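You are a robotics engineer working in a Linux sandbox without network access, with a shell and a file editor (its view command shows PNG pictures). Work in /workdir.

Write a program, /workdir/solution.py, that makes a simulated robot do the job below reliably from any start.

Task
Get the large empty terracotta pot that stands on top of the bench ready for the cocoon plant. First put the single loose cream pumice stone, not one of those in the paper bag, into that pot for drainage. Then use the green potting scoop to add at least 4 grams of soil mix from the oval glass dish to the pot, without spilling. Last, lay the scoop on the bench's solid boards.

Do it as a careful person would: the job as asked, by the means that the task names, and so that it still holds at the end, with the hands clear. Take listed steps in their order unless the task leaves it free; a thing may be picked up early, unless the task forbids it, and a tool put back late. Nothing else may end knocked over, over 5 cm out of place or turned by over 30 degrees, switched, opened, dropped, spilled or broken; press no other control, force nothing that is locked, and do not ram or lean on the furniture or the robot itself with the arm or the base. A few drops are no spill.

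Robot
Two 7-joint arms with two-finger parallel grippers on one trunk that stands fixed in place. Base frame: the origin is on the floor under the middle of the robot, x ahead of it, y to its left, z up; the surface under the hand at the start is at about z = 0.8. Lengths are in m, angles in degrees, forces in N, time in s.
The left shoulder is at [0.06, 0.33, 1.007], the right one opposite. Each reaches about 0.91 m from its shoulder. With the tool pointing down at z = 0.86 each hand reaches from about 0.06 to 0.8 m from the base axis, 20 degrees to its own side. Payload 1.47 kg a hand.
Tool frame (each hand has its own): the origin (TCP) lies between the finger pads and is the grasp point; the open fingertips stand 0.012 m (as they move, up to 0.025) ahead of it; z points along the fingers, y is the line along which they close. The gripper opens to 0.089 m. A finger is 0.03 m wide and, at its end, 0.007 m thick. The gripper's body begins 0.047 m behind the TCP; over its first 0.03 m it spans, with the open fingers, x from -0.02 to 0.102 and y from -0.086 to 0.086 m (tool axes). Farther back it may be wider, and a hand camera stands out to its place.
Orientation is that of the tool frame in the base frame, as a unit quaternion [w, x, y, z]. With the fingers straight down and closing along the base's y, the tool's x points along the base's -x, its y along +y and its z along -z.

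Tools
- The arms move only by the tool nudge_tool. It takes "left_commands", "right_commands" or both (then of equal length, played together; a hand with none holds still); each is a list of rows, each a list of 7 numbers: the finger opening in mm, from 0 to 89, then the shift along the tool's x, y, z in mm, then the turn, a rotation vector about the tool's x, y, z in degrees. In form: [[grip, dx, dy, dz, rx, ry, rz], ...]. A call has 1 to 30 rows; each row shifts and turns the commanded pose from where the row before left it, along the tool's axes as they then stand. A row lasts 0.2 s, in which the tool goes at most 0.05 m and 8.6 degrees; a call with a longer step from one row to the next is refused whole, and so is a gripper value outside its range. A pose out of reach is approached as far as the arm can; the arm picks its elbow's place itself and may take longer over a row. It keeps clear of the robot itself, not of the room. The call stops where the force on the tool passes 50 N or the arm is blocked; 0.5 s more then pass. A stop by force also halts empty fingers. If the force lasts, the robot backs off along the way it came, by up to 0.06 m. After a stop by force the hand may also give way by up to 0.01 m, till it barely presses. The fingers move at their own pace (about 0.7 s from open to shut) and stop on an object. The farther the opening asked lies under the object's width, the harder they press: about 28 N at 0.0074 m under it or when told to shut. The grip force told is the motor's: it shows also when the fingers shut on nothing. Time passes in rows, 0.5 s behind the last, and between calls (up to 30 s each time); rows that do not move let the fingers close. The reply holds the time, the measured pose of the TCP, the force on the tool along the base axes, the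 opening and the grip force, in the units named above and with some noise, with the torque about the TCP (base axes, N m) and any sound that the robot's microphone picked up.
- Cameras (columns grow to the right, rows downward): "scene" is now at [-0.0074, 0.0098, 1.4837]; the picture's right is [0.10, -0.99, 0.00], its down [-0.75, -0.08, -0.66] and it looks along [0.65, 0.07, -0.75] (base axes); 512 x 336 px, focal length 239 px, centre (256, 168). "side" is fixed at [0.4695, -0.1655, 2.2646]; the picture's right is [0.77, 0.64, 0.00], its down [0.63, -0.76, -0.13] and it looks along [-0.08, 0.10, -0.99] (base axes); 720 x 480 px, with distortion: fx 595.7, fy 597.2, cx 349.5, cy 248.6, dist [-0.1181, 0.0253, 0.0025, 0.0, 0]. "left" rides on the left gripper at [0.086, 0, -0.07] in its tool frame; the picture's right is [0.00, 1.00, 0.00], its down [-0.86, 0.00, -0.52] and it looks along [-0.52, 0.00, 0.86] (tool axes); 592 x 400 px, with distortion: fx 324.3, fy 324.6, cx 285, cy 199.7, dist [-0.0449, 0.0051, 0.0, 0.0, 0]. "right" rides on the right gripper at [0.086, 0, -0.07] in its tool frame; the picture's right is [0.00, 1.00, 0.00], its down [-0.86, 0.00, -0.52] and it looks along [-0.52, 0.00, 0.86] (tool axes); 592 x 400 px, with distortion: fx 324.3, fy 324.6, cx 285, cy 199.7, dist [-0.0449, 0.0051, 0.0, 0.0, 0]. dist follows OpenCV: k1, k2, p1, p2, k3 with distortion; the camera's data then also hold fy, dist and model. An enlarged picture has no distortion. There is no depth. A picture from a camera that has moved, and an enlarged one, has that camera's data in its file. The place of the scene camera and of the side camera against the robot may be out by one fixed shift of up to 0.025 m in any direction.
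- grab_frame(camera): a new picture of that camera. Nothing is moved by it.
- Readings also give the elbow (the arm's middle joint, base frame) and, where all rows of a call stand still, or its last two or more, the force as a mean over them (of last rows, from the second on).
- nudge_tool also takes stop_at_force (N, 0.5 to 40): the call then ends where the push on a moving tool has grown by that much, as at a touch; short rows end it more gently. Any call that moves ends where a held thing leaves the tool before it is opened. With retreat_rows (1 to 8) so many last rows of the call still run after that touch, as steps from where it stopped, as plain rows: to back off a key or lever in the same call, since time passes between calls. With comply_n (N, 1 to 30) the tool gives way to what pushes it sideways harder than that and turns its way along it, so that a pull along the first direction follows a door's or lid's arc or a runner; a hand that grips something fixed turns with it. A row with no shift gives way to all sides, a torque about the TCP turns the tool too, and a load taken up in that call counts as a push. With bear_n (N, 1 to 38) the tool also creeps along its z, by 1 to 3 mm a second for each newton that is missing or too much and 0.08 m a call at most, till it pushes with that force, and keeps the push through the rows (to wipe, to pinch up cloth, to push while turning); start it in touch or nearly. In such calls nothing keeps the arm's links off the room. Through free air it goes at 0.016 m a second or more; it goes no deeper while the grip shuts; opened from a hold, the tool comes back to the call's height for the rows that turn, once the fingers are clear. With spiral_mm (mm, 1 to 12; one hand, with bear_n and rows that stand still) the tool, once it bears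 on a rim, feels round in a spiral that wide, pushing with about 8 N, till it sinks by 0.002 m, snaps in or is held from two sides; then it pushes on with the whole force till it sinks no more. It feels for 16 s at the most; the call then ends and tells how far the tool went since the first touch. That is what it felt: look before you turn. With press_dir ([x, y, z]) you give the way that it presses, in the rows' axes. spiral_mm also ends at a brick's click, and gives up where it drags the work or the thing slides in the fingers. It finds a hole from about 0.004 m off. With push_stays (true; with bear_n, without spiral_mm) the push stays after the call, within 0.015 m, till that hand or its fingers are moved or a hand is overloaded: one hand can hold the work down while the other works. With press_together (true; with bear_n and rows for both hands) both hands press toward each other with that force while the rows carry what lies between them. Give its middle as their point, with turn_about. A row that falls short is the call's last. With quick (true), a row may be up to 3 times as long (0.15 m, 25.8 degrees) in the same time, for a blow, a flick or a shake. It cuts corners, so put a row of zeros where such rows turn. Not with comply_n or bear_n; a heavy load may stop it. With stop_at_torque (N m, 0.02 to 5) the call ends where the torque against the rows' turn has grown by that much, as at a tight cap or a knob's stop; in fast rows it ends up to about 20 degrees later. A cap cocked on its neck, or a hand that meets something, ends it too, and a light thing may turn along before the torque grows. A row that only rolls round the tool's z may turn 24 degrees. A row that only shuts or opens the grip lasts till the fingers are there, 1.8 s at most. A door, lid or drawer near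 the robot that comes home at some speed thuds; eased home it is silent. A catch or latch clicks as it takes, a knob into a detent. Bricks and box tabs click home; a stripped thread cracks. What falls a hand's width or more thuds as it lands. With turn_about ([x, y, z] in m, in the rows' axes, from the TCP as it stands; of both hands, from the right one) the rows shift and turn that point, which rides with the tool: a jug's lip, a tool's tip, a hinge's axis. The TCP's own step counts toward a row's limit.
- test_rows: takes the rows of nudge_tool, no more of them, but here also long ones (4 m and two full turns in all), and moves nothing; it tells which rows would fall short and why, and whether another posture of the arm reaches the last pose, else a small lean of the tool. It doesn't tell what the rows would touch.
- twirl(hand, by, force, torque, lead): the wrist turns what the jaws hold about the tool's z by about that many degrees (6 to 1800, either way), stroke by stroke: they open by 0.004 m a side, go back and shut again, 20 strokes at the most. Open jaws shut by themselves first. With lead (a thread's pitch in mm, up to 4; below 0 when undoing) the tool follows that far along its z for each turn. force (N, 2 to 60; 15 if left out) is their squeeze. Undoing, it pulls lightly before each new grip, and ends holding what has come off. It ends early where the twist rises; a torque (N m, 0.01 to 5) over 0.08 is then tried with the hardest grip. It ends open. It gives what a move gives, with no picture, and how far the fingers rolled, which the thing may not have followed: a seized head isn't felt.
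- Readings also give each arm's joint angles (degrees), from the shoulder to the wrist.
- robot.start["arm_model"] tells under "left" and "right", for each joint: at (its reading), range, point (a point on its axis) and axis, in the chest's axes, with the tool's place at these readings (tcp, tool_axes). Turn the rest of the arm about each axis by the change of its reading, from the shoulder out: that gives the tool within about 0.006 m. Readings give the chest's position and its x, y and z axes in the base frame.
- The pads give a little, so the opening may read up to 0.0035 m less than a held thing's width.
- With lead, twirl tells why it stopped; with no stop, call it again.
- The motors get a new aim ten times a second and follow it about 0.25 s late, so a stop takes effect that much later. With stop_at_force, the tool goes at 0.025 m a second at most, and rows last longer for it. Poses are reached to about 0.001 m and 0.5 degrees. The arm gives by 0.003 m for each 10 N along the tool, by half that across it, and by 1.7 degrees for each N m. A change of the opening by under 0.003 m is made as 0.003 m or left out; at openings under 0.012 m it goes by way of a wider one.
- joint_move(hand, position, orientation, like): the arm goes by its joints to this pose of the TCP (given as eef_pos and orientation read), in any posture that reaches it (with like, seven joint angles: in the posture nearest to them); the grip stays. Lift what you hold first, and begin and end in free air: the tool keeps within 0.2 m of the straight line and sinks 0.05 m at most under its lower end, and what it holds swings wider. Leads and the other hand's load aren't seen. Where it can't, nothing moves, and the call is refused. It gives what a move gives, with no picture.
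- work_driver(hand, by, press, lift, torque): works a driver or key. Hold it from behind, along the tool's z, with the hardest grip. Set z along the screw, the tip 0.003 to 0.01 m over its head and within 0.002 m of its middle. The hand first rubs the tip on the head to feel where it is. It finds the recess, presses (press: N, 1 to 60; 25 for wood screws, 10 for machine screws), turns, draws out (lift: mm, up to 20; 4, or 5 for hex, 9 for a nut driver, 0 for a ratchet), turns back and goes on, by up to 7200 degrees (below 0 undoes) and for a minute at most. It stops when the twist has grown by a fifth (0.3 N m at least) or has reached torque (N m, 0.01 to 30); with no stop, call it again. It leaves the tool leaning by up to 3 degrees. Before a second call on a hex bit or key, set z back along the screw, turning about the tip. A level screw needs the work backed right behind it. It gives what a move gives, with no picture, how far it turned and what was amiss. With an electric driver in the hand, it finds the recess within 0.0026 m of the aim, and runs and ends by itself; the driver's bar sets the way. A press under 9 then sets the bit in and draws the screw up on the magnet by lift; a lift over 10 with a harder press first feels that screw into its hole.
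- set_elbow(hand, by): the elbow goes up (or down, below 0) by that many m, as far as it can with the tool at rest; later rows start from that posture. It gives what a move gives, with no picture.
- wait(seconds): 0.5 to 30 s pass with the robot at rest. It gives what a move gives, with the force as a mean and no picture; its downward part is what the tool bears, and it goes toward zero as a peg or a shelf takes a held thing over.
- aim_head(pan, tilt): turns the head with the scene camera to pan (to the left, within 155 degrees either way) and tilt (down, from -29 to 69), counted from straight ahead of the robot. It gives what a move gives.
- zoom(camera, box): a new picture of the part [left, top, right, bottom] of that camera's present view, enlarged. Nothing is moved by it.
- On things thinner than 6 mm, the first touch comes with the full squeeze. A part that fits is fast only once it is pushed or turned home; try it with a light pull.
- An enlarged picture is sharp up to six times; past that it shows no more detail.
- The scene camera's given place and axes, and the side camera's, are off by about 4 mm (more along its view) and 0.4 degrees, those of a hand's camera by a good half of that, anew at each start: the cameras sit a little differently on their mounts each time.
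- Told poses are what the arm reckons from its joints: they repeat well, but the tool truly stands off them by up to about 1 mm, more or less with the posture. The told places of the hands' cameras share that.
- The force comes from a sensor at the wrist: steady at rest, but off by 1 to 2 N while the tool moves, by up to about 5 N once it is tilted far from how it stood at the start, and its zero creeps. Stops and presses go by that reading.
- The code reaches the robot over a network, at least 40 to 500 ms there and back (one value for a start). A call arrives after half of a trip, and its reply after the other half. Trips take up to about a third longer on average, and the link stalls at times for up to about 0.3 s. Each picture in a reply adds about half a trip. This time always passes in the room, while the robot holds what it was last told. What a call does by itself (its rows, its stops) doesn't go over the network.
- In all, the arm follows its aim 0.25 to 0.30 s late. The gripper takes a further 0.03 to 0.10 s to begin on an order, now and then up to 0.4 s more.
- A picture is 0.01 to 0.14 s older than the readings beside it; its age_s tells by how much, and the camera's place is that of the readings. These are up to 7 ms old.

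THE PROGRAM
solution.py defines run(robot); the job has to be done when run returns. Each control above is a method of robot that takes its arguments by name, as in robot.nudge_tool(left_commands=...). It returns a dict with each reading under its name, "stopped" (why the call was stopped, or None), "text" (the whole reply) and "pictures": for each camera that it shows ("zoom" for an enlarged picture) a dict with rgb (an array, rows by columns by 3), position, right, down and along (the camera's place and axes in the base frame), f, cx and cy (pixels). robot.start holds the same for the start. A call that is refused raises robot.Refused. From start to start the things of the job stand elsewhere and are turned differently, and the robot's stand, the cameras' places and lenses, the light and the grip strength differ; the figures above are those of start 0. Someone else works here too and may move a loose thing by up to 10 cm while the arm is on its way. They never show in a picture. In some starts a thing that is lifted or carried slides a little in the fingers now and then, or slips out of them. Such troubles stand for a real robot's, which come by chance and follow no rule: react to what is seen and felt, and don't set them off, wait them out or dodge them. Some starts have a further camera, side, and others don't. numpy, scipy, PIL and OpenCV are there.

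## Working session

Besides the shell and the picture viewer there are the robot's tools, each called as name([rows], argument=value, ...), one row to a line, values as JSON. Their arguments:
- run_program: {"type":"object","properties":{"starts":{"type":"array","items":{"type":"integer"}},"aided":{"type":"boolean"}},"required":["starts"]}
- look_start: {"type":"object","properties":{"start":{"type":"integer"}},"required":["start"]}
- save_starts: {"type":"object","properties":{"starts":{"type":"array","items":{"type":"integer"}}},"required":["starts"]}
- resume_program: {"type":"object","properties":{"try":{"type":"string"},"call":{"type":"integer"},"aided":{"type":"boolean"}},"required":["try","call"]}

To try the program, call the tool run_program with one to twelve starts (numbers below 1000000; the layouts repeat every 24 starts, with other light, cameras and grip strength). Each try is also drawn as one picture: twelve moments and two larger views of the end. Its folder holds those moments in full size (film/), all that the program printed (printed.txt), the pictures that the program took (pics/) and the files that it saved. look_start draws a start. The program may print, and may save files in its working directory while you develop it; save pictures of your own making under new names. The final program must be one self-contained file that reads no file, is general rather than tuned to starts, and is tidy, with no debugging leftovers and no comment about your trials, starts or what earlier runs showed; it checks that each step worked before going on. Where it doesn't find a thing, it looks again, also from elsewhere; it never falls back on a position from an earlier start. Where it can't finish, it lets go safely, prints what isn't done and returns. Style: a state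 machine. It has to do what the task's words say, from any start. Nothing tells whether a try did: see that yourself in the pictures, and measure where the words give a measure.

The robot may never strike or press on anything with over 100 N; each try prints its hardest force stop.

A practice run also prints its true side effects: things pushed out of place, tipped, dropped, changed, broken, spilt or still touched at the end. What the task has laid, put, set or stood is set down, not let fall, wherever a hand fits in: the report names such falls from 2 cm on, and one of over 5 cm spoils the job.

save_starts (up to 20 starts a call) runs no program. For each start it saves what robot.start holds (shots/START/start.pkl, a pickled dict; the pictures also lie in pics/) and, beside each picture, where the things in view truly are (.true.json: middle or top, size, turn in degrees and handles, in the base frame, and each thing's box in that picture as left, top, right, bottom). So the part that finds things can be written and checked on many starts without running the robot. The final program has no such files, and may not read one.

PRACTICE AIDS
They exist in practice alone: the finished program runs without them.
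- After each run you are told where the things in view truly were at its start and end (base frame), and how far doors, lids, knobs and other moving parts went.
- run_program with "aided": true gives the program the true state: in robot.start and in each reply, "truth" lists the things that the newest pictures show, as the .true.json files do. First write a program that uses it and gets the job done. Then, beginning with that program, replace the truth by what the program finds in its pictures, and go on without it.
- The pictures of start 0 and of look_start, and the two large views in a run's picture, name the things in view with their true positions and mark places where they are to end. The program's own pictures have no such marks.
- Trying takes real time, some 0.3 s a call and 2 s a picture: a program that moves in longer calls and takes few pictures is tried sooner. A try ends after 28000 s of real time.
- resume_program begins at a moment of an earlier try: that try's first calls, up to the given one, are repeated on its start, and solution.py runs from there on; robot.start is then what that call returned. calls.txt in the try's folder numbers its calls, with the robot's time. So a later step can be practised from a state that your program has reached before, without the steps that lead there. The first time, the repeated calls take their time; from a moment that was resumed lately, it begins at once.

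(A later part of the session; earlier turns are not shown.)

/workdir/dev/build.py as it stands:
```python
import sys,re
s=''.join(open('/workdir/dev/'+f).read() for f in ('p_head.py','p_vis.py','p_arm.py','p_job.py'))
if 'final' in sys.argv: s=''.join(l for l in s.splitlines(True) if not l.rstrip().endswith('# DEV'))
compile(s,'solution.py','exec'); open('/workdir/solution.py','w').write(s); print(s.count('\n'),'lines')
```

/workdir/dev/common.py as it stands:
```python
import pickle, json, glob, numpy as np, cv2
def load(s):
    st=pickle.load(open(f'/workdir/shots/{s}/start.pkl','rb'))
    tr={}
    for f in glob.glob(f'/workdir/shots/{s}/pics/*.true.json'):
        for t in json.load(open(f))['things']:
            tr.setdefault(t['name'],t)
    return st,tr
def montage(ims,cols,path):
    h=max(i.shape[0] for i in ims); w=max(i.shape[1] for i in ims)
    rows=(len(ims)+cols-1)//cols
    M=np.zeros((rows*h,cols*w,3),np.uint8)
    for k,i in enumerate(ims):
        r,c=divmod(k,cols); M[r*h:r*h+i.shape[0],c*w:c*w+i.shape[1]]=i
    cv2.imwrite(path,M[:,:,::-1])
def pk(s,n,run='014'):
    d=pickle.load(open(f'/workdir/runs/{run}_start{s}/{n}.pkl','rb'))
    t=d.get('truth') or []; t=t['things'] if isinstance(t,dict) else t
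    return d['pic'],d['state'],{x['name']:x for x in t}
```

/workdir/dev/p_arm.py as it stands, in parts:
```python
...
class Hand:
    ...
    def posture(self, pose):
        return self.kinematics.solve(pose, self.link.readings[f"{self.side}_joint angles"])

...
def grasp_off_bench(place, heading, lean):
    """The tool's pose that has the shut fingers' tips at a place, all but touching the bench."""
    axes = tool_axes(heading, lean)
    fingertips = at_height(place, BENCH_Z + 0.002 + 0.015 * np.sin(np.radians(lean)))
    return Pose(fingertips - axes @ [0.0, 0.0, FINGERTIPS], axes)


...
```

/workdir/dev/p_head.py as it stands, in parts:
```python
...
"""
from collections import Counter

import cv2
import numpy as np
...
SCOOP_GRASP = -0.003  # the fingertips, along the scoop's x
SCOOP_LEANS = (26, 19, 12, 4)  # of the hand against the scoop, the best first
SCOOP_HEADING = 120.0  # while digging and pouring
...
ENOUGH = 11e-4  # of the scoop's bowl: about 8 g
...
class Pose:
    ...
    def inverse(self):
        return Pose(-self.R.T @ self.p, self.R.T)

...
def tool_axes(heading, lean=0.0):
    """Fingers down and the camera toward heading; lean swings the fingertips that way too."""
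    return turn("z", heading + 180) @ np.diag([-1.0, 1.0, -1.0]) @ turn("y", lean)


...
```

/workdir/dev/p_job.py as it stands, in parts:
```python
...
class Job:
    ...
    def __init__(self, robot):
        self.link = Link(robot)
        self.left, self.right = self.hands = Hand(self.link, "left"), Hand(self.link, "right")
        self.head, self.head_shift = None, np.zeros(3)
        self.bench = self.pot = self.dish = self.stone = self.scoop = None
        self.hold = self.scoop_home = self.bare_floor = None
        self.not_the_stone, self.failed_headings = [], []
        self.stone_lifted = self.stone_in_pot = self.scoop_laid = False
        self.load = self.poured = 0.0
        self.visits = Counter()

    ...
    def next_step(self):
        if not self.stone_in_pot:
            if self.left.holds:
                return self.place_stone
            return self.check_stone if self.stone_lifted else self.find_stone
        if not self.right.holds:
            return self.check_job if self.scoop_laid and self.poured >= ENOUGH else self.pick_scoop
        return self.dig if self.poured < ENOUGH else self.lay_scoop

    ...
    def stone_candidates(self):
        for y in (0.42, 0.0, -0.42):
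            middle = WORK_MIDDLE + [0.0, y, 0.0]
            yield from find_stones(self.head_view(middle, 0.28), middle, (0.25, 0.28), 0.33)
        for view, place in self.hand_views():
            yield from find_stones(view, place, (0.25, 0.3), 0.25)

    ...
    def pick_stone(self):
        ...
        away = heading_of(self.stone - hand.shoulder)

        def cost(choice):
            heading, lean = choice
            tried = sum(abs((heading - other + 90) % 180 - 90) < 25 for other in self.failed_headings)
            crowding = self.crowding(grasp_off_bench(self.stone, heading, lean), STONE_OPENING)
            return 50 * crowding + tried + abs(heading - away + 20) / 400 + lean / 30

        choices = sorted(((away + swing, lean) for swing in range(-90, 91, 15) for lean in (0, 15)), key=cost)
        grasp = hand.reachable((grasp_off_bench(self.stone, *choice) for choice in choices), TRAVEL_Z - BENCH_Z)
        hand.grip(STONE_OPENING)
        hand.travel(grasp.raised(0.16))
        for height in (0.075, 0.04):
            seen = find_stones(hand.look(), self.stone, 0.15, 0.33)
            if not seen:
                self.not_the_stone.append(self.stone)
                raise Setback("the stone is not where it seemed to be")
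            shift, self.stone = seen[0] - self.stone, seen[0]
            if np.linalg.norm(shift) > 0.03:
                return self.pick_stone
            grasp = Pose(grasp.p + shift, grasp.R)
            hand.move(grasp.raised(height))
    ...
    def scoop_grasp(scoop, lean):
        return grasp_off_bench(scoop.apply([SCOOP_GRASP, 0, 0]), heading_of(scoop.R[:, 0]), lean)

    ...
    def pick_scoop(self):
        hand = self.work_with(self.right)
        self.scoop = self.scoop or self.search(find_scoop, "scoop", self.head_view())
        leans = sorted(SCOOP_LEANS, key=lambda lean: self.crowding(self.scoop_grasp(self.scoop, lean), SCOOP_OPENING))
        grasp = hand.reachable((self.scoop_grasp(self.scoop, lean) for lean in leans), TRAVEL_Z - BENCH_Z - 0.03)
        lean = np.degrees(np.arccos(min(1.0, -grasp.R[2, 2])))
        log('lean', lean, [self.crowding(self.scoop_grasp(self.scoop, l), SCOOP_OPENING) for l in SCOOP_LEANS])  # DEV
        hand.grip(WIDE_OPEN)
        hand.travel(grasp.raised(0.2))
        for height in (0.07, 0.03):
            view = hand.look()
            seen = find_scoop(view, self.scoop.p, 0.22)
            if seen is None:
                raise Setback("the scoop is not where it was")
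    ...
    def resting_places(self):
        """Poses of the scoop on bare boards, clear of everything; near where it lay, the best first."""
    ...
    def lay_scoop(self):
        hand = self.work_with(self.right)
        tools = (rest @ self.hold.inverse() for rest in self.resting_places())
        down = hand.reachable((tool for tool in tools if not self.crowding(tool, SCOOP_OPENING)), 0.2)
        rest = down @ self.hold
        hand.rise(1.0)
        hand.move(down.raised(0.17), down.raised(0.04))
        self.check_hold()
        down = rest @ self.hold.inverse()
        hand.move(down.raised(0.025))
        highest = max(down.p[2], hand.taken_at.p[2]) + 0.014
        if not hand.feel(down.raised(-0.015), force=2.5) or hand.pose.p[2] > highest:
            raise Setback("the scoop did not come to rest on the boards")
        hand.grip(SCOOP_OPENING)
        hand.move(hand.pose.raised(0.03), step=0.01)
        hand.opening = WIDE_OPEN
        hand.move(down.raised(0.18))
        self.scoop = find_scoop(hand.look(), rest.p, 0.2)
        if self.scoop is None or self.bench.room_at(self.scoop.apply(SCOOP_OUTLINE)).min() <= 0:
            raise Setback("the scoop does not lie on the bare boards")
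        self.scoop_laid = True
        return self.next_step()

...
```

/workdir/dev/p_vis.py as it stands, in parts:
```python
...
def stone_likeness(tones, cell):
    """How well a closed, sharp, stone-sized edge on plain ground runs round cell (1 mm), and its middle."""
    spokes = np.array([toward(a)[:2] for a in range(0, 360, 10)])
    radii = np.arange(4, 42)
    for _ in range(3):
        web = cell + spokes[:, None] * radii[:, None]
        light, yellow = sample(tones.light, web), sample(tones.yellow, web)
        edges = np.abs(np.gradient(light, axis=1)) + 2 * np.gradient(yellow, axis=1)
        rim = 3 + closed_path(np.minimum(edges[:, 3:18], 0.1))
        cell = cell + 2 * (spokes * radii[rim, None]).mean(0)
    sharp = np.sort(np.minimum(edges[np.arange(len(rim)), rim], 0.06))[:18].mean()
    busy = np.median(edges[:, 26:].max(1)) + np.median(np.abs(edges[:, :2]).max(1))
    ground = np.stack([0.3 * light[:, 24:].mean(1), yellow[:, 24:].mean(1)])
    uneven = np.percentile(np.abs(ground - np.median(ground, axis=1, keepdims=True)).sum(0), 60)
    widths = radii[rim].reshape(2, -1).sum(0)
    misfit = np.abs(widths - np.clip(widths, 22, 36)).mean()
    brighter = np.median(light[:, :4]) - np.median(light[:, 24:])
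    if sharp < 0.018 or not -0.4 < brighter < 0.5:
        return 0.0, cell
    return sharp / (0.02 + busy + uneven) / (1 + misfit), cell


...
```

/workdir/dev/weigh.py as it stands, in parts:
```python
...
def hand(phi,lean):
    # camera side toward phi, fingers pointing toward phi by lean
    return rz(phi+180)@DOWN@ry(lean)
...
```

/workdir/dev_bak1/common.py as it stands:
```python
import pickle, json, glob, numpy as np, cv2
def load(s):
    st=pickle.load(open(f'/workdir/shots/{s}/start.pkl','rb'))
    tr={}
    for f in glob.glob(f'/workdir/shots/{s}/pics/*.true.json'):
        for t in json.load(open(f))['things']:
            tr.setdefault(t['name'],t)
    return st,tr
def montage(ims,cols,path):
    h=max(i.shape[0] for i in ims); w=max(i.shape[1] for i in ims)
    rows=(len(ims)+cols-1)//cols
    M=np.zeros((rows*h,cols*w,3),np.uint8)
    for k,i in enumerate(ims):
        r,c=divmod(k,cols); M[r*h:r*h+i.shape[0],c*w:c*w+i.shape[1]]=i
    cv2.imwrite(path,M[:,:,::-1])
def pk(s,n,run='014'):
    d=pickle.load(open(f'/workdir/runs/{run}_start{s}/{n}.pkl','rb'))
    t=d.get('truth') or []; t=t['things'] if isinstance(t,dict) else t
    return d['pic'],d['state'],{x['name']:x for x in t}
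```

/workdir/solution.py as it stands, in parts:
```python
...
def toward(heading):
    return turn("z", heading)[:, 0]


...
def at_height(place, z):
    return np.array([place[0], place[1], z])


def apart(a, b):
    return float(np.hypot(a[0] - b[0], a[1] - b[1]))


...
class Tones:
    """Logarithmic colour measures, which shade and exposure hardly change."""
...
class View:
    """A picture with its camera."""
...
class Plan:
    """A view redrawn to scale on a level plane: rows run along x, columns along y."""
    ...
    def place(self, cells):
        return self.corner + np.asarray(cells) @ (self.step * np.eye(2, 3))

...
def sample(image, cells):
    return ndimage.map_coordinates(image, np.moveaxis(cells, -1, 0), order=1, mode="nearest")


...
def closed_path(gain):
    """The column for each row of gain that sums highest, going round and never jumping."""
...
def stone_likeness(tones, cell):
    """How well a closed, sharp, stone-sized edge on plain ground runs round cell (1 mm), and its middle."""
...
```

```bash
cd /workdir/dev; cat >> common.py <<'E'
def pic(path):
    d=json.load(open(path[:-4]+'.json')); d['rgb']=cv2.imread(path)[:,:,::-1].copy(); return d
def calls(run):
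    return [l.split() for l in open(run+'/calls.txt')]
E
cat > t21.py <<'E'
import sys,os,glob; sys.path.insert(0,'/workdir'); sys.path.insert(0,'/workdir/dev'); os.chdir('/tmp')
import solution as S, numpy as np, pickle
from common import *
from scipy import ndimage
T={}
for s in range(64):
    st,tr=load(s)
    if 'pumice stone' in tr: T[s%24]=np.array(tr['pumice stone']['centre'])
data=[]
for run in sorted(glob.glob('/workdir/runs/01[5-8]_start*')):
    s=int(run.split('start')[1]); t=T[s%24]
    z=sorted(glob.glob(run+'/pics/*_zoom.png')); l=[f for f in sorted(glob.glob(run+'/pics/*_left.png')) if '000_' not in f]
    fs=[(f,'zoom') for f in z[:1]]+[(f,'close') for f in l[:2] if s!=139]
    if s==137: fs+=[(z[2],'zoom0'),(z[3],'zoom-'),(l[2],'high'),(l[3],'high0')]
    for f,k in fs:
        v=S.View(pic(f))
        mid,half={'zoom':([.45,.42,0],(.25,.28)),'close':(t,.15),'zoom0':([.45,0,0],(.25,.28)),'zoom-':([.45,-.42,0],(.25,.28)),'high':([.45,.4,0],(.25,.3)),'high0':([.45,.1,0],(.25,.3))}[k]
        plan=S.Plan(v,S.at_height(mid,.811),half,.001)
        tones,yellow=S.Tones(plan.rgb,1.0),S.Tones(plan.rgb,4.0).yellow
        around=[np.roll(yellow,tuple((25*S.toward(a)[:2]).astype(int)),(0,1)) for a in range(0,360,30)]
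        greyer=np.partition(around,3,axis=0)[3]-yellow
        peaks=(greyer==ndimage.maximum_filter(greyer,21))&(greyer>0.02)&plan.seen
        for cell in np.argwhere(peaks):
            l0,c=S.stone_likeness(tones,cell)
            if l0>0.03:
                spokes=np.array([S.toward(a)[:2] for a in range(0,360,10)]); radii=np.arange(4,42)
                web=c+spokes[:,None]*radii[:,None]
                data.append(dict(s=s,k=k,f=f,true=S.apart(plan.place(c),t)<(.025 if 'zoom' in k else .008),l0=l0,p=plan.place(c),light=S.sample(tones.light,web),yellow=S.sample(tones.yellow,web)))
pickle.dump(data,open('/tmp/stones.pkl','wb')); print(len(data))
E
python t21.py; cat > t22.py <<'E'
import sys,os; sys.path.insert(0,'/workdir'); os.chdir('/tmp')
import solution as S, numpy as np, pickle
D=pickle.load(open('/tmp/stones.pkl','rb')); radii=np.arange(4,42)
def score(d,mode):
    light,yellow=d['light'],d['yellow']
    edges=np.abs(np.gradient(light,axis=1))+2*np.gradient(yellow,axis=1)
    rim=3+S.closed_path(np.minimum(edges[:,3:18],.1))
    sharp=np.sort(np.minimum(edges[np.arange(36),rim],.06))[:18].mean()
    widths=radii[rim].reshape(2,-1).sum(0); misfit=np.abs(widths-np.clip(widths,22,36)).mean()
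    ground=np.stack([.3*light[:,24:].mean(1),yellow[:,24:].mean(1)])
    n=mode
    best=9
    for k in (range(0,36,2) if n<36 else [0]):
        i=(k+np.arange(n))%36
        busy=np.median(edges[i,26:].max(1))+np.median(np.abs(edges[:,:2]).max(1))
        g=ground[:,i]; uneven=np.percentile(np.abs(g-np.median(g,axis=1,keepdims=True)).sum(0),60)
        best=min(best,busy+uneven)
    return sharp/(.02+best)/(1+misfit)
for mode in (36,28,24,20):
    sc=np.array([score(d,mode) for d in D])
    for kind in ('zoom','close','high'):
        t={}; f=[]
        for d,x in zip(D,sc):
            if d['k'].startswith(kind):
                if d['true']: t[d['f']]=max(t.get(d['f'],(0,0)),(x,d['s']))
                else: f.append((x,d['s'],tuple(d['p'][:2].round(2).tolist())))
        print(mode,kind,len(t),'true',['%.2f/%d'%x for x in sorted(t.values())[:4]],'false',['%.2f/%d%s'%x for x in sorted(f)[::-1][:3]])
E
python t22.py
```

```text
1046
36 zoom 29 true ['0.32/137', '0.38/128', '0.42/132', '0.50/124'] false ['0.39/126(0.64, 0.61)', '0.36/122(0.65, 0.55)', '0.31/132(0.58, 0.65)']
36 close 56 true ['0.24/137', '0.44/128', '0.47/134', '0.57/128'] false ['0.30/106(0.58, 0.55)', '0.29/96(0.4, 0.22)', '0.27/130(0.58, 0.55)']
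36 high 1 true ['0.13/137'] false ['0.20/137(0.32, -0.19)', '0.19/137(0.44, 0.2)', '0.18/137(0.66, 0.15)']
28 zoom 29 true ['0.38/137', '0.50/132', '0.56/133', '0.56/124'] false ['0.55/126(0.64, 0.61)', '0.53/122(0.65, 0.55)', '0.40/126(0.7, 0.68)']
28 close 56 true ['0.60/137', '0.61/134', '0.67/128', '0.71/121'] false ['0.39/106(0.58, 0.55)', '0.33/131(0.39, 0.16)', '0.33/130(0.58, 0.55)']
28 high 1 true ['0.20/137'] false ['0.27/137(0.34, 0.28)', '0.25/137(0.32, -0.19)', '0.23/137(0.66, 0.15)']
24 zoom 29 true ['0.43/137', '0.50/132', '0.56/133', '0.58/124'] false ['0.66/122(0.51, 0.21)', '0.60/126(0.64, 0.61)', '0.57/127(0.23, 0.59)']
24 close 56 true ['0.62/137', '0.63/128', '0.72/134', '0.75/121'] false ['0.52/106(0.37, 0.48)', '0.47/106(0.58, 0.55)', '0.41/130(0.58, 0.55)']
24 high 1 true ['0.23/137'] false ['0.42/137(0.47, 0.26)', '0.35/137(0.49, 0.1)', '0.34/137(0.5, 0.17)']
20 zoom 29 true ['0.43/137', '0.54/132', '0.55/133', '0.61/124'] false ['0.69/122(0.51, 0.21)', '0.67/126(0.64, 0.61)', '0.64/127(0.23, 0.59)']
20 close 56 true ['0.66/128', '0.69/137', '0.80/128', '0.81/136'] false ['0.57/128(0.4, 0.48)', '0.56/141(0.16, 0.56)', '0.56/106(0.37, 0.48)']
20 high 1 true ['0.24/137'] false ['0.48/137(0.47, 0.26)', '0.47/137(0.34, 0.28)', '0.46/137(0.45, 0.28)']
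```

```bash
cd /workdir/dev; python - <<'E'
v=open('p_vis.py').read()
old=v[v.index("    busy = np.median(edges[:, 26:]"):v.index("    widths = radii[rim]")]
v=v.replace(old,'''    arcs = (np.arange(0, 36, 2)[:, None] + np.arange(28)) % 36  # a part of the ground may lie off the bench
    busy = np.median(edges[:, 26:].max(1)[arcs], axis=1) + np.median(np.abs(edges[:, :2]).max(1))
    ground = np.stack([0.3 * light[:, 24:].mean(1), yellow[:, 24:].mean(1)])[:, arcs]
    uneven = np.percentile(np.abs(ground - np.median(ground, axis=2, keepdims=True)).sum(0), 60, axis=1)
''').replace("return sharp / (0.02 + busy + uneven) / (1 + misfit), cell","return sharp / (0.02 + (busy + uneven).min()) / (1 + misfit), cell")
open('p_vis.py','w').write(v)
h=open('p_head.py').read()
h=h.replace("SCOOP_LEANS = (26, 19, 12, 4)  # of the hand against the scoop, the best first","SCOOP_LEANS = (26, 19, 12, 4, -4, -12)  # of the hand, the best first; it cannot dig with one below 0")
open('p_head.py','w').write(h)
j=open('p_job.py').read()
j=j.replace("middle, (0.25, 0.28), 0.33)","middle, (0.25, 0.28), 0.35)").replace("(0.25, 0.3), 0.25)","(0.25, 0.3), 0.28)").replace("self.stone, 0.15, 0.33)","self.stone, 0.15, 0.46)")
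j=j.replace("+ lean / 30","+ abs(lean) / 30").replace('''        choices = sorted(((away + swing, lean) for swing in range(-90, 91, 15) for lean in (0, 15)), key=cost)
''','''        choices = sorted(product(away + np.arange(-90, 91, 15), (0, 15, -12, -21)), key=cost)
''')
j=j.replace("lean = np.degrees(np.arccos(min(1.0, -grasp.R[2, 2])))","lean = self.lean = float(np.degrees(np.arcsin(grasp.R[2, 0])))")
j=j.replace("self.hold = self.scoop_home = self.bare_floor = None","self.hold = self.lean = self.scoop_home = self.bare_floor = None")
j=j.replace("        return self.dig if self.poured < ENOUGH else self.lay_scoop","        return self.dig if self.poured < ENOUGH and self.lean > 0 else self.lay_scoop")
j=j.replace('''        tools = (rest @ self.hold.inverse() for rest in self.resting_places())
''','''        handy = (rest for rest in self.resting_places() if hand.posture(self.scoop_grasp(rest, SCOOP_LEANS[2])))
        tools = (rest @ self.hold.inverse() for rest in handy)
''')
open('p_job.py','w').write(j)
h=open('p_head.py').read().replace("from collections import Counter\n","from collections import Counter\nfrom itertools import product\n"); open('p_head.py','w').write(h)
a=open('p_arm.py').read().replace("0.015 * np.sin(np.radians(lean))","0.015 * np.sin(np.radians(abs(lean)))"); open('p_arm.py','w').write(a)
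E
python build.py; cd /tmp; python -c "
import sys; sys.path.insert(0,'/workdir'); import solution as S, numpy as np
print([np.degrees(np.arcsin(S.tool_axes(30,l)[2,0])) for l in (26,-12)])"
```

```text
1091 lines
[np.float64(26.00000000000001), np.float64(-12.000000000000002)]
```

run_program(starts=[161,163,146,170,153])

```text
start 161: the program ran to its end; ended at 132 s after 81 calls; force stops 0; side effects: none; picture: runs/019_start161/film.png
truly, at the start (base frame, m): pumice stone middle [0.237, 0.481, 0.811], turned 87.0 degrees; large terracotta pot middle [0.34, -0.113, 0.849], turned 61.0 degrees; green potting scoop middle [0.456, -0.363, 0.804], turned -78.0 degrees; oval glass dish middle [0.39, 0.15, 0.826], turned -90.0 degrees; potting bench top [0.46, 0.1, 0.8], turned -90.0 degrees; cocoon plant leaf middle [0.528, 0.022, 0.805], turned 40.0 degrees; cocoon plant leaf middle [0.583, 0.091, 0.805], turned -70.0 degrees; cream glazed pot middle [0.575, -0.285, 0.858], turned -90.0 degrees; sprung prong of the tweezer spoon middle [0.565, 0.311, 0.805], turned to -0.0 degrees (shut 0.0, open 15.0); shrivelled leaf middle [0.543, -0.132, 0.803], turned -55.0 degrees; cocoon plant leaf middle [0.572, -0.053, 0.805], turned -140.0 degrees; tool drawer middle [0.416, 0.1, 0.705], slid to 0.0 (shut 0.0, open 0.32); tweezer spoon middle [0.581, 0.335, 0.805], turned 70.0 degrees
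truly, at the end (base frame, m): pumice stone middle [0.343, -0.124, 0.818], turned 14.0 degrees; large terracotta pot middle [0.34, -0.113, 0.849], turned 61.0 degrees; green potting scoop middle [0.401, -0.357, 0.804], turned 60.0 degrees; oval glass dish middle [0.39, 0.15, 0.826], turned -90.0 degrees; potting bench top [0.46, 0.1, 0.8], turned -90.0 degrees; lid middle [0.6, 0.655, 0.894], turned -90.0 degrees; pebble cup middle [0.575, -0.445, 0.838], turned -90.0 degrees; fertiliser jar middle [0.6, 0.655, 0.849], turned -90.0 degrees; fertiliser saucer middle [0.625, 0.49, 0.809], turned -90.0 degrees; cream glazed pot middle [0.575, -0.285, 0.858], turned -90.0 degrees; pot saucer middle [0.575, -0.66, 0.81], turned -90.0 degrees; tweezer spoon middle [0.581, 0.335, 0.805], turned 70.0 degrees; sprung prong of the tweezer spoon middle [0.565, 0.311, 0.805], turned to -0.0 degrees (shut 0.0, open 15.0); moisture meter middle [0.675, -0.618, 0.813], turned -90.0 degrees
truly, parts that move: sprung prong of the tweezer spoon turns from 0 (shut) to 15 (open) degrees: -0 at the start, -0 to -0 on the way, -0 at the end; tool drawer slides from 0 (shut) to 320 (open) mm: 0 at the start, 0 to 0 on the way, 0 at the end; label drawer slides from 0 (shut) to 320 (open) mm: 0 at the start, 0 to 0 on the way, 0 at the end; kitchen scale tare button slides from 0 (shut) to 2 (open) mm: -0 at the start, -0 to -0 on the way, -0 at the end; cloth drawer slides from 0 (shut) to 320 (open) mm: 0 at the start, 0 to 0 on the way, 0 at the end
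soil area 36.3 poured 12.5 {'align_head': 1, 'survey': 2, 'find_stone': 1, 'pick_stone': 1, 'place_stone': 1, 'check_stone': 1, 'pick_scoop': 1, 'dig': 1, 'pour': 1, 'lay_scoop': 1, 'check_job': 1}
Done: the stone and the soil mix are in the pot, and the scoop lies on the bench.

start 163: the program ran to its end; ended at 112 s after 71 calls; force stops 0; side effects: none; picture: runs/019_start163/film.png
truly, at the start (base frame, m): pumice stone middle [0.259, 0.318, 0.811], turned 108.0 degrees; large terracotta pot middle [0.431, -0.169, 0.849], turned -178.0 degrees; green potting scoop middle [0.414, -0.433, 0.804], turned 106.0 degrees; oval glass dish middle [0.346, 0.112, 0.826], turned 101.0 degrees; potting bench top [0.46, 0.05, 0.8], turned -90.0 degrees; cream glazed pot middle [0.575, -0.335, 0.858], turned -90.0 degrees; shrivelled leaf middle [0.543, -0.182, 0.803], turned -55.0 degrees; cocoon plant leaf middle [0.528, -0.028, 0.805], turned 40.0 degrees; cocoon plant leaf middle [0.572, -0.103, 0.805], turned -140.0 degrees; cocoon plant leaf middle [0.583, 0.041, 0.805], turned -70.0 degrees
truly, at the end (base frame, m): pumice stone middle [0.259, 0.318, 0.811], turned 108.0 degrees; large terracotta pot middle [0.431, -0.169, 0.849], turned -178.0 degrees; green potting scoop middle [0.414, -0.433, 0.804], turned 106.0 degrees; oval glass dish middle [0.346, 0.112, 0.826], turned 101.0 degrees; potting bench top [0.46, 0.05, 0.8], turned -90.0 degrees; lid middle [0.6, 0.605, 0.894], turned -90.0 degrees; pebble cup middle [0.575, -0.495, 0.838], turned -90.0 degrees; fertiliser jar middle [0.6, 0.605, 0.849], turned -90.0 degrees; cream glazed pot middle [0.575, -0.335, 0.858], turned -90.0 degrees; fertiliser saucer middle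 [0.625, 0.44, 0.809], turned -90.0 degrees; kitchen scale tare button middle [0.509, 0.74, 0.819], slid to -0.0 (shut 0.0, open 0.002); moisture meter middle [0.675, -0.668, 0.813], turned -90.0 degrees; tweezer spoon middle [0.581, 0.285, 0.805], turned 70.0 degrees; pot saucer middle [0.575, -0.71, 0.81], turned -90.0 degrees; sprung prong of the tweezer spoon middle [0.565, 0.261, 0.805], turned to -0.0 degrees (shut 0.0, open 15.0)
truly, parts that move: sprung prong of the tweezer spoon turns from 0 (shut) to 15 (open) degrees: -0 at the start, -0 to -0 on the way, -0 at the end; tool drawer slides from 0 (shut) to 320 (open) mm: 0 at the start, 0 to 0 on the way, 0 at the end; kitchen scale tare button slides from 0 (shut) to 2 (open) mm: -0 at the start, -0 to -0 on the way, -0 at the end; label drawer slides from 0 (shut) to 320 (open) mm: 0 at the start, 0 to 0 on the way, 0 at the end; cloth drawer slides from 0 (shut) to 320 (open) mm: 0 at the start, 0 to 0 on the way, 0 at the end
pick_stone: the stone is not where it seemed to be
pick_stone: the place is out of the left hand's reach
pick_stone: the place is out of the left hand's reach
pick_stone: the place is out of the left hand's reach
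pick_stone: the stone is not where it seemed to be
pick_stone: the place is out of the left hand's reach
pick_stone: the place is out of the left hand's reach
Not done: the stone is not in the pot; the pot is not seen to hold 4 g of soil mix; the scoop has not been laid on the boards.

start 146: the program ran to its end; ended at 157 s after 81 calls; force stops 0; side effects: none; picture: runs/019_start146/film.png
truly, at the start (base frame, m): pumice stone middle [0.346, 0.275, 0.811], turned -63.0 degrees; large terracotta pot middle [0.45, -0.2, 0.849], turned -90.0 degrees; green potting scoop middle [0.341, -0.435, 0.804], turned -72.0 degrees; oval glass dish middle [0.44, 0.05, 0.826], turned -90.0 degrees; potting bench top [0.51, 0.0, 0.8], turned -90.0 degrees; shrivelled leaf middle [0.593, -0.232, 0.803], turned -55.0 degrees
truly, at the end (base frame, m): pumice stone middle [0.453, -0.203, 0.818], turned -50.0 degrees; large terracotta pot middle [0.45, -0.2, 0.849], turned -90.0 degrees; green potting scoop middle [0.381, -0.428, 0.804], turned 60.0 degrees; oval glass dish middle [0.44, 0.05, 0.826], turned -90.0 degrees; potting bench top [0.51, 0.0, 0.8], turned -90.0 degrees; lid middle [0.65, 0.555, 0.894], turned -90.0 degrees; pebble cup middle [0.625, -0.545, 0.838], turned -90.0 degrees; cream glazed pot middle [0.625, -0.385, 0.858], turned -90.0 degrees; fertiliser jar middle [0.65, 0.555, 0.849], turned -90.0 degrees; kitchen scale tare button middle [0.559, 0.69, 0.819], slid to -0.0 (shut 0.0, open 0.002); fertiliser saucer middle [0.675, 0.39, 0.809], turned -90.0 degrees
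truly, parts that move: tool drawer slides from 0 (shut) to 320 (open) mm: 0 at the start, 0 to 0 on the way, 0 at the end; kitchen scale tare button slides from 0 (shut) to 2 (open) mm: -0 at the start, -0 to -0 on the way, -0 at the end; sprung prong of the tweezer spoon turns from 0 (shut) to 15 (open) degrees: -0 at the start, -0 to -0 on the way, -0 at the end; label drawer slides from 0 (shut) to 320 (open) mm: 0 at the start, 0 to 0 on the way, 0 at the end; cloth drawer slides from 0 (shut) to 320 (open) mm: 0 at the start, 0 to 0 on the way, 0 at the end
soil area 42.7 poured 12.2 {'align_head': 1, 'survey': 2, 'find_stone': 1, 'pick_stone': 1, 'place_stone': 1, 'check_stone': 1, 'pick_scoop': 1, 'dig': 1, 'pour': 1, 'lay_scoop': 1, 'check_job': 1}
Done: the stone and the soil mix are in the pot, and the scoop lies on the bench.

start 170: the program ran to its end; ended at 128 s after 81 calls; force stops 0; side effects: none; picture: runs/019_start170/film.png
truly, at the start (base frame, m): pumice stone middle [0.346, 0.275, 0.811], turned -63.0 degrees; large terracotta pot middle [0.45, -0.2, 0.849], turned -90.0 degrees; green potting scoop middle [0.341, -0.435, 0.804], turned -72.0 degrees; oval glass dish middle [0.44, 0.05, 0.826], turned -90.0 degrees; potting bench top [0.51, 0.0, 0.8], turned -90.0 degrees; cocoon plant leaf middle [0.578, -0.078, 0.805], turned 40.0 degrees; cocoon plant leaf middle [0.633, -0.009, 0.805], turned -70.0 degrees; tool drawer middle [0.466, 0.0, 0.705], slid to 0.0 (shut 0.0, open 0.32); sprung prong of the tweezer spoon middle [0.615, 0.211, 0.805], turned to -0.0 degrees (shut 0.0, open 15.0); cocoon plant leaf middle [0.622, -0.153, 0.805], turned -140.0 degrees; shrivelled leaf middle [0.593, -0.232, 0.803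], turned -55.0 degrees; tweezer spoon middle [0.631, 0.235, 0.805], turned 70.0 degrees
truly, at the end (base frame, m): pumice stone middle [0.45, -0.201, 0.818], turned -72.0 degrees; large terracotta pot middle [0.45, -0.2, 0.849], turned -90.0 degrees; green potting scoop middle [0.386, -0.432, 0.804], turned 60.0 degrees; oval glass dish middle [0.44, 0.05, 0.826], turned -90.0 degrees; potting bench top [0.51, 0.0, 0.8], turned -90.0 degrees; lid middle [0.65, 0.555, 0.894], turned -90.0 degrees; pebble cup middle [0.625, -0.545, 0.838], turned -90.0 degrees; cream glazed pot middle [0.625, -0.385, 0.858], turned -90.0 degrees; fertiliser jar middle [0.65, 0.555, 0.849], turned -90.0 degrees; kitchen scale tare button middle [0.559, 0.69, 0.819], slid to -0.0 (shut 0.0, open 0.002); fertiliser saucer middle [0.675, 0.39, 0.809], turned -90.0 degrees
truly, parts that move: tool drawer slides from 0 (shut) to 320 (open) mm: 0 at the start, 0 to 0 on the way, 0 at the end; sprung prong of the tweezer spoon turns from 0 (shut) to 15 (open) degrees: -0 at the start, -0 to -0 on the way, -0 at the end; kitchen scale tare button slides from 0 (shut) to 2 (open) mm: -0 at the start, -0 to -0 on the way, -0 at the end; label drawer slides from 0 (shut) to 320 (open) mm: 0 at the start, 0 to 0 on the way, 0 at the end; cloth drawer slides from 0 (shut) to 320 (open) mm: 0 at the start, 0 to 0 on the way, 0 at the end
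soil area 36.9 poured 12.4 {'align_head': 1, 'survey': 2, 'find_stone': 1, 'pick_stone': 1, 'place_stone': 1, 'check_stone': 1, 'pick_scoop': 1, 'dig': 1, 'pour': 1, 'lay_scoop': 1, 'check_job': 1}
Done: the stone and the soil mix are in the pot, and the scoop lies on the bench.

start 153: the program ran to its end; ended at 128 s after 81 calls; force stops 0; side effects: none; picture: runs/019_start153/film.png
truly, at the start (base frame, m): pumice stone middle [0.534, 0.181, 0.811], turned 48.0 degrees; large terracotta pot middle [0.339, -0.145, 0.849], turned 70.0 degrees; green potting scoop middle [0.318, -0.29, 0.804], turned -179.0 degrees; oval glass dish middle [0.319, 0.122, 0.826], turned 97.0 degrees; potting bench top [0.46, 0.05, 0.8], turned -90.0 degrees; cocoon plant leaf middle [0.528, -0.028, 0.805], turned 40.0 degrees; cocoon plant leaf middle [0.583, 0.041, 0.805], turned -70.0 degrees; shrivelled leaf middle [0.543, -0.182, 0.803], turned -55.0 degrees; sprung prong of the tweezer spoon middle [0.565, 0.261, 0.805], turned to -0.0 degrees (shut 0.0, open 15.0); cream glazed pot middle [0.575, -0.335, 0.858], turned -90.0 degrees; cocoon plant leaf middle [0.572, -0.103, 0.805], turned -140.0 degrees; tool drawer middle [0.416, 0.05, 0.705], slid to 0.0 (shut 0.0, open 0.32); tweezer spoon middle [0.581, 0.285, 0.805], turned 70.0 degrees
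truly, at the end (base frame, m): pumice stone middle [0.342, -0.175, 0.815], turned 147.0 degrees; large terracotta pot middle [0.339, -0.145, 0.849], turned 70.0 degrees; green potting scoop middle [0.338, -0.336, 0.804], turned 60.0 degrees; oval glass dish middle [0.319, 0.122, 0.826], turned 97.0 degrees; potting bench top [0.46, 0.05, 0.8], turned -90.0 degrees; lid middle [0.6, 0.605, 0.894], turned -90.0 degrees; pebble cup middle [0.575, -0.495, 0.838], turned -90.0 degrees; fertiliser jar middle [0.6, 0.605, 0.849], turned -90.0 degrees; cream glazed pot middle [0.575, -0.335, 0.858], turned -90.0 degrees; fertiliser saucer middle [0.625, 0.44, 0.809], turned -90.0 degrees; kitchen scale tare button middle [0.509, 0.74, 0.819], slid to -0.0 (shut 0.0, open 0.002); moisture meter middle [0.675, -0.668, 0.813], turned -90.0 degrees; tweezer spoon middle [0.581, 0.285, 0.805], turned 70.0 degrees; pot saucer middle [0.575, -0.71, 0.81], turned -90.0 degrees; sprung prong of the tweezer spoon middle [0.565, 0.261, 0.805], turned to -0.0 degrees (shut 0.0, open 15.0)
truly, parts that move: sprung prong of the tweezer spoon turns from 0 (shut) to 15 (open) degrees: -0 at the start, -0 to -0 on the way, -0 at the end; tool drawer slides from 0 (shut) to 320 (open) mm: 0 at the start, 0 to 0 on the way, 0 at the end; kitchen scale tare button slides from 0 (shut) to 2 (open) mm: -0 at the start, -0 to -0 on the way, -0 at the end; cloth drawer slides from 0 (shut) to 320 (open) mm: 0 at the start, 0 to 0 on the way, 0 at the end
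soil area 26.8 poured 13.8 {'align_head': 1, 'survey': 2, 'find_stone': 1, 'pick_stone': 1, 'place_stone': 1, 'check_stone': 1, 'pick_scoop': 1, 'dig': 1, 'pour': 1, 'lay_scoop': 1, 'check_job': 1}
Done: the stone and the soil mix are in the pot, and the scoop lies on the bench.
```

```bash
cd /workdir/runs; grep -vE "^(pot|dish|scoop)" 019_start163/log.txt | cut -c1-150 | sed -n 7,34p; ls 019_start163/pics | grep png | head -14 | tr '\n' ' '; python - <<'E'
import cv2,numpy as np,glob
fs=[f for f in sorted(glob.glob('019_start163/pics/*_left.png')) if '000_' not in f][:2]
cv2.imwrite('/tmp/m.png',np.hstack([cv2.imread(f) for f in fs]))
E
```

```text
  joint t 14 right (0.4398 -0.5001 1.16) w 0.0888 (3 -10 -24 95 -4 94 -21) None
== find_stone 14
stones (0.83 (0.2513 0.3213)) (0.2731 (0.7092 0.2245)) (0.2188 (0.5814 0.502))
== pick_stone 14
  nudge t 18.6 left (0.4401 0.5001 1.16) w 0.0548 F (-0.1 0.1 0.1) (-7 -10 -15 95 -2 94 -22) None
  joint t 20.7 left (0.256 0.3204 1.05) w 0.0548 (1 -46 1 139 1 99 -1) None
  nudge t 22.2 left (0.2564 0.3217 0.9894) w 0.0548 F (0 0 0.4) (1 -47 1 149 0 89 -1) None
stones (0.7713 (0.2568 0.319)) (0.2018 (0.2939 0.2442)) (0.0335 (0.2594 0.212))
  nudge t 24.3 left (0.2612 0.3186 0.9035) w 0.0548 F (0.2 0.1 -0.3) (2 -42 1 161 1 73 -0) None
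stones (0.4281 (0.2579 0.3197)) (0.2708 (0.2176 0.1665)) (0.1248 (0.2944 0.1955))
!! the stone is not where it seemed to be
== recover 24.3
  nudge t 26.2 left (0.2619 0.3186 0.9603) w 0.0548 F (0.2 -0.1 -0.1) (2 -45 1 153 1 84 -1) None
  nudge t 27.9 left (0.2619 0.3186 0.9604) w 0.0888 F (0.3 0 0) (2 -45 1 153 1 84 -1) None
  nudge t 29 right (0.4398 -0.5001 1.16) w 0.0888 F (0.2 -0.2 0.2) (3 -10 -24 95 -4 94 -21) None
== survey 29
  nudge t 30.5 left (0.2618 0.3186 1.05) w 0.0888 F (0 -0.3 0.2) (1 -44 1 138 1 98 -0) None
  joint t 32.8 left (0.4401 0.5002 1.16) w 0.0888 (-4 -10 -18 95 -3 94 -22) None
== find_stone 32.8
stones (0.8076 (0.2513 0.3212)) (0.2438 (0.5821 0.4985)) (0.1986 (0.3875 0.1562))
stones (0.2341 (0.5551 -0.2573)) (0.1887 (0.4188 0.0822)) (0.1885 (0.3897 -0.0368))
stones (0.2316 (0.5567 -0.1403)) (0.2221 (0.5534 -0.2615)) (0.1364 (0.7102 -0.6786))
  joint t 39 left (0.4007 0.3911 1.141) w 0.0888 (-7 -44 -2 133 -2 67 2) None
stones (0.6585 (0.2566 0.3188)) (0.2402 (0.2483 0.0946)) (0.2179 (0.5851 0.495))
  joint t 42.6 left (0.4065 0.1258 1.141) w 0.0888 (32 -33 -1 127 -1 62 1) None
stones (0.4828 (0.2565 0.319)) (0.249 (0.3282 -0.0453)) (0.2176 (0.6551 0.1004))
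  joint t 45.4 left (0.44 0.5015 1.16) w 0.0888 (4 -10 -24 95 -4 94 -21) None
  joint t 47.3 right (0.4005 -0.3914 1.141) w 0.0888 (-2 -44 -5 133 -6 67 5) None
000_left.png 000_right.png 000_scene.png 000_side.png 005_scene.png 007_right.png 010_scene.png 011_zoom.png 016_left.png 018_left.png 026_scene.png 027_zoom.png 028_zoom.png 029_zoom.png 
```

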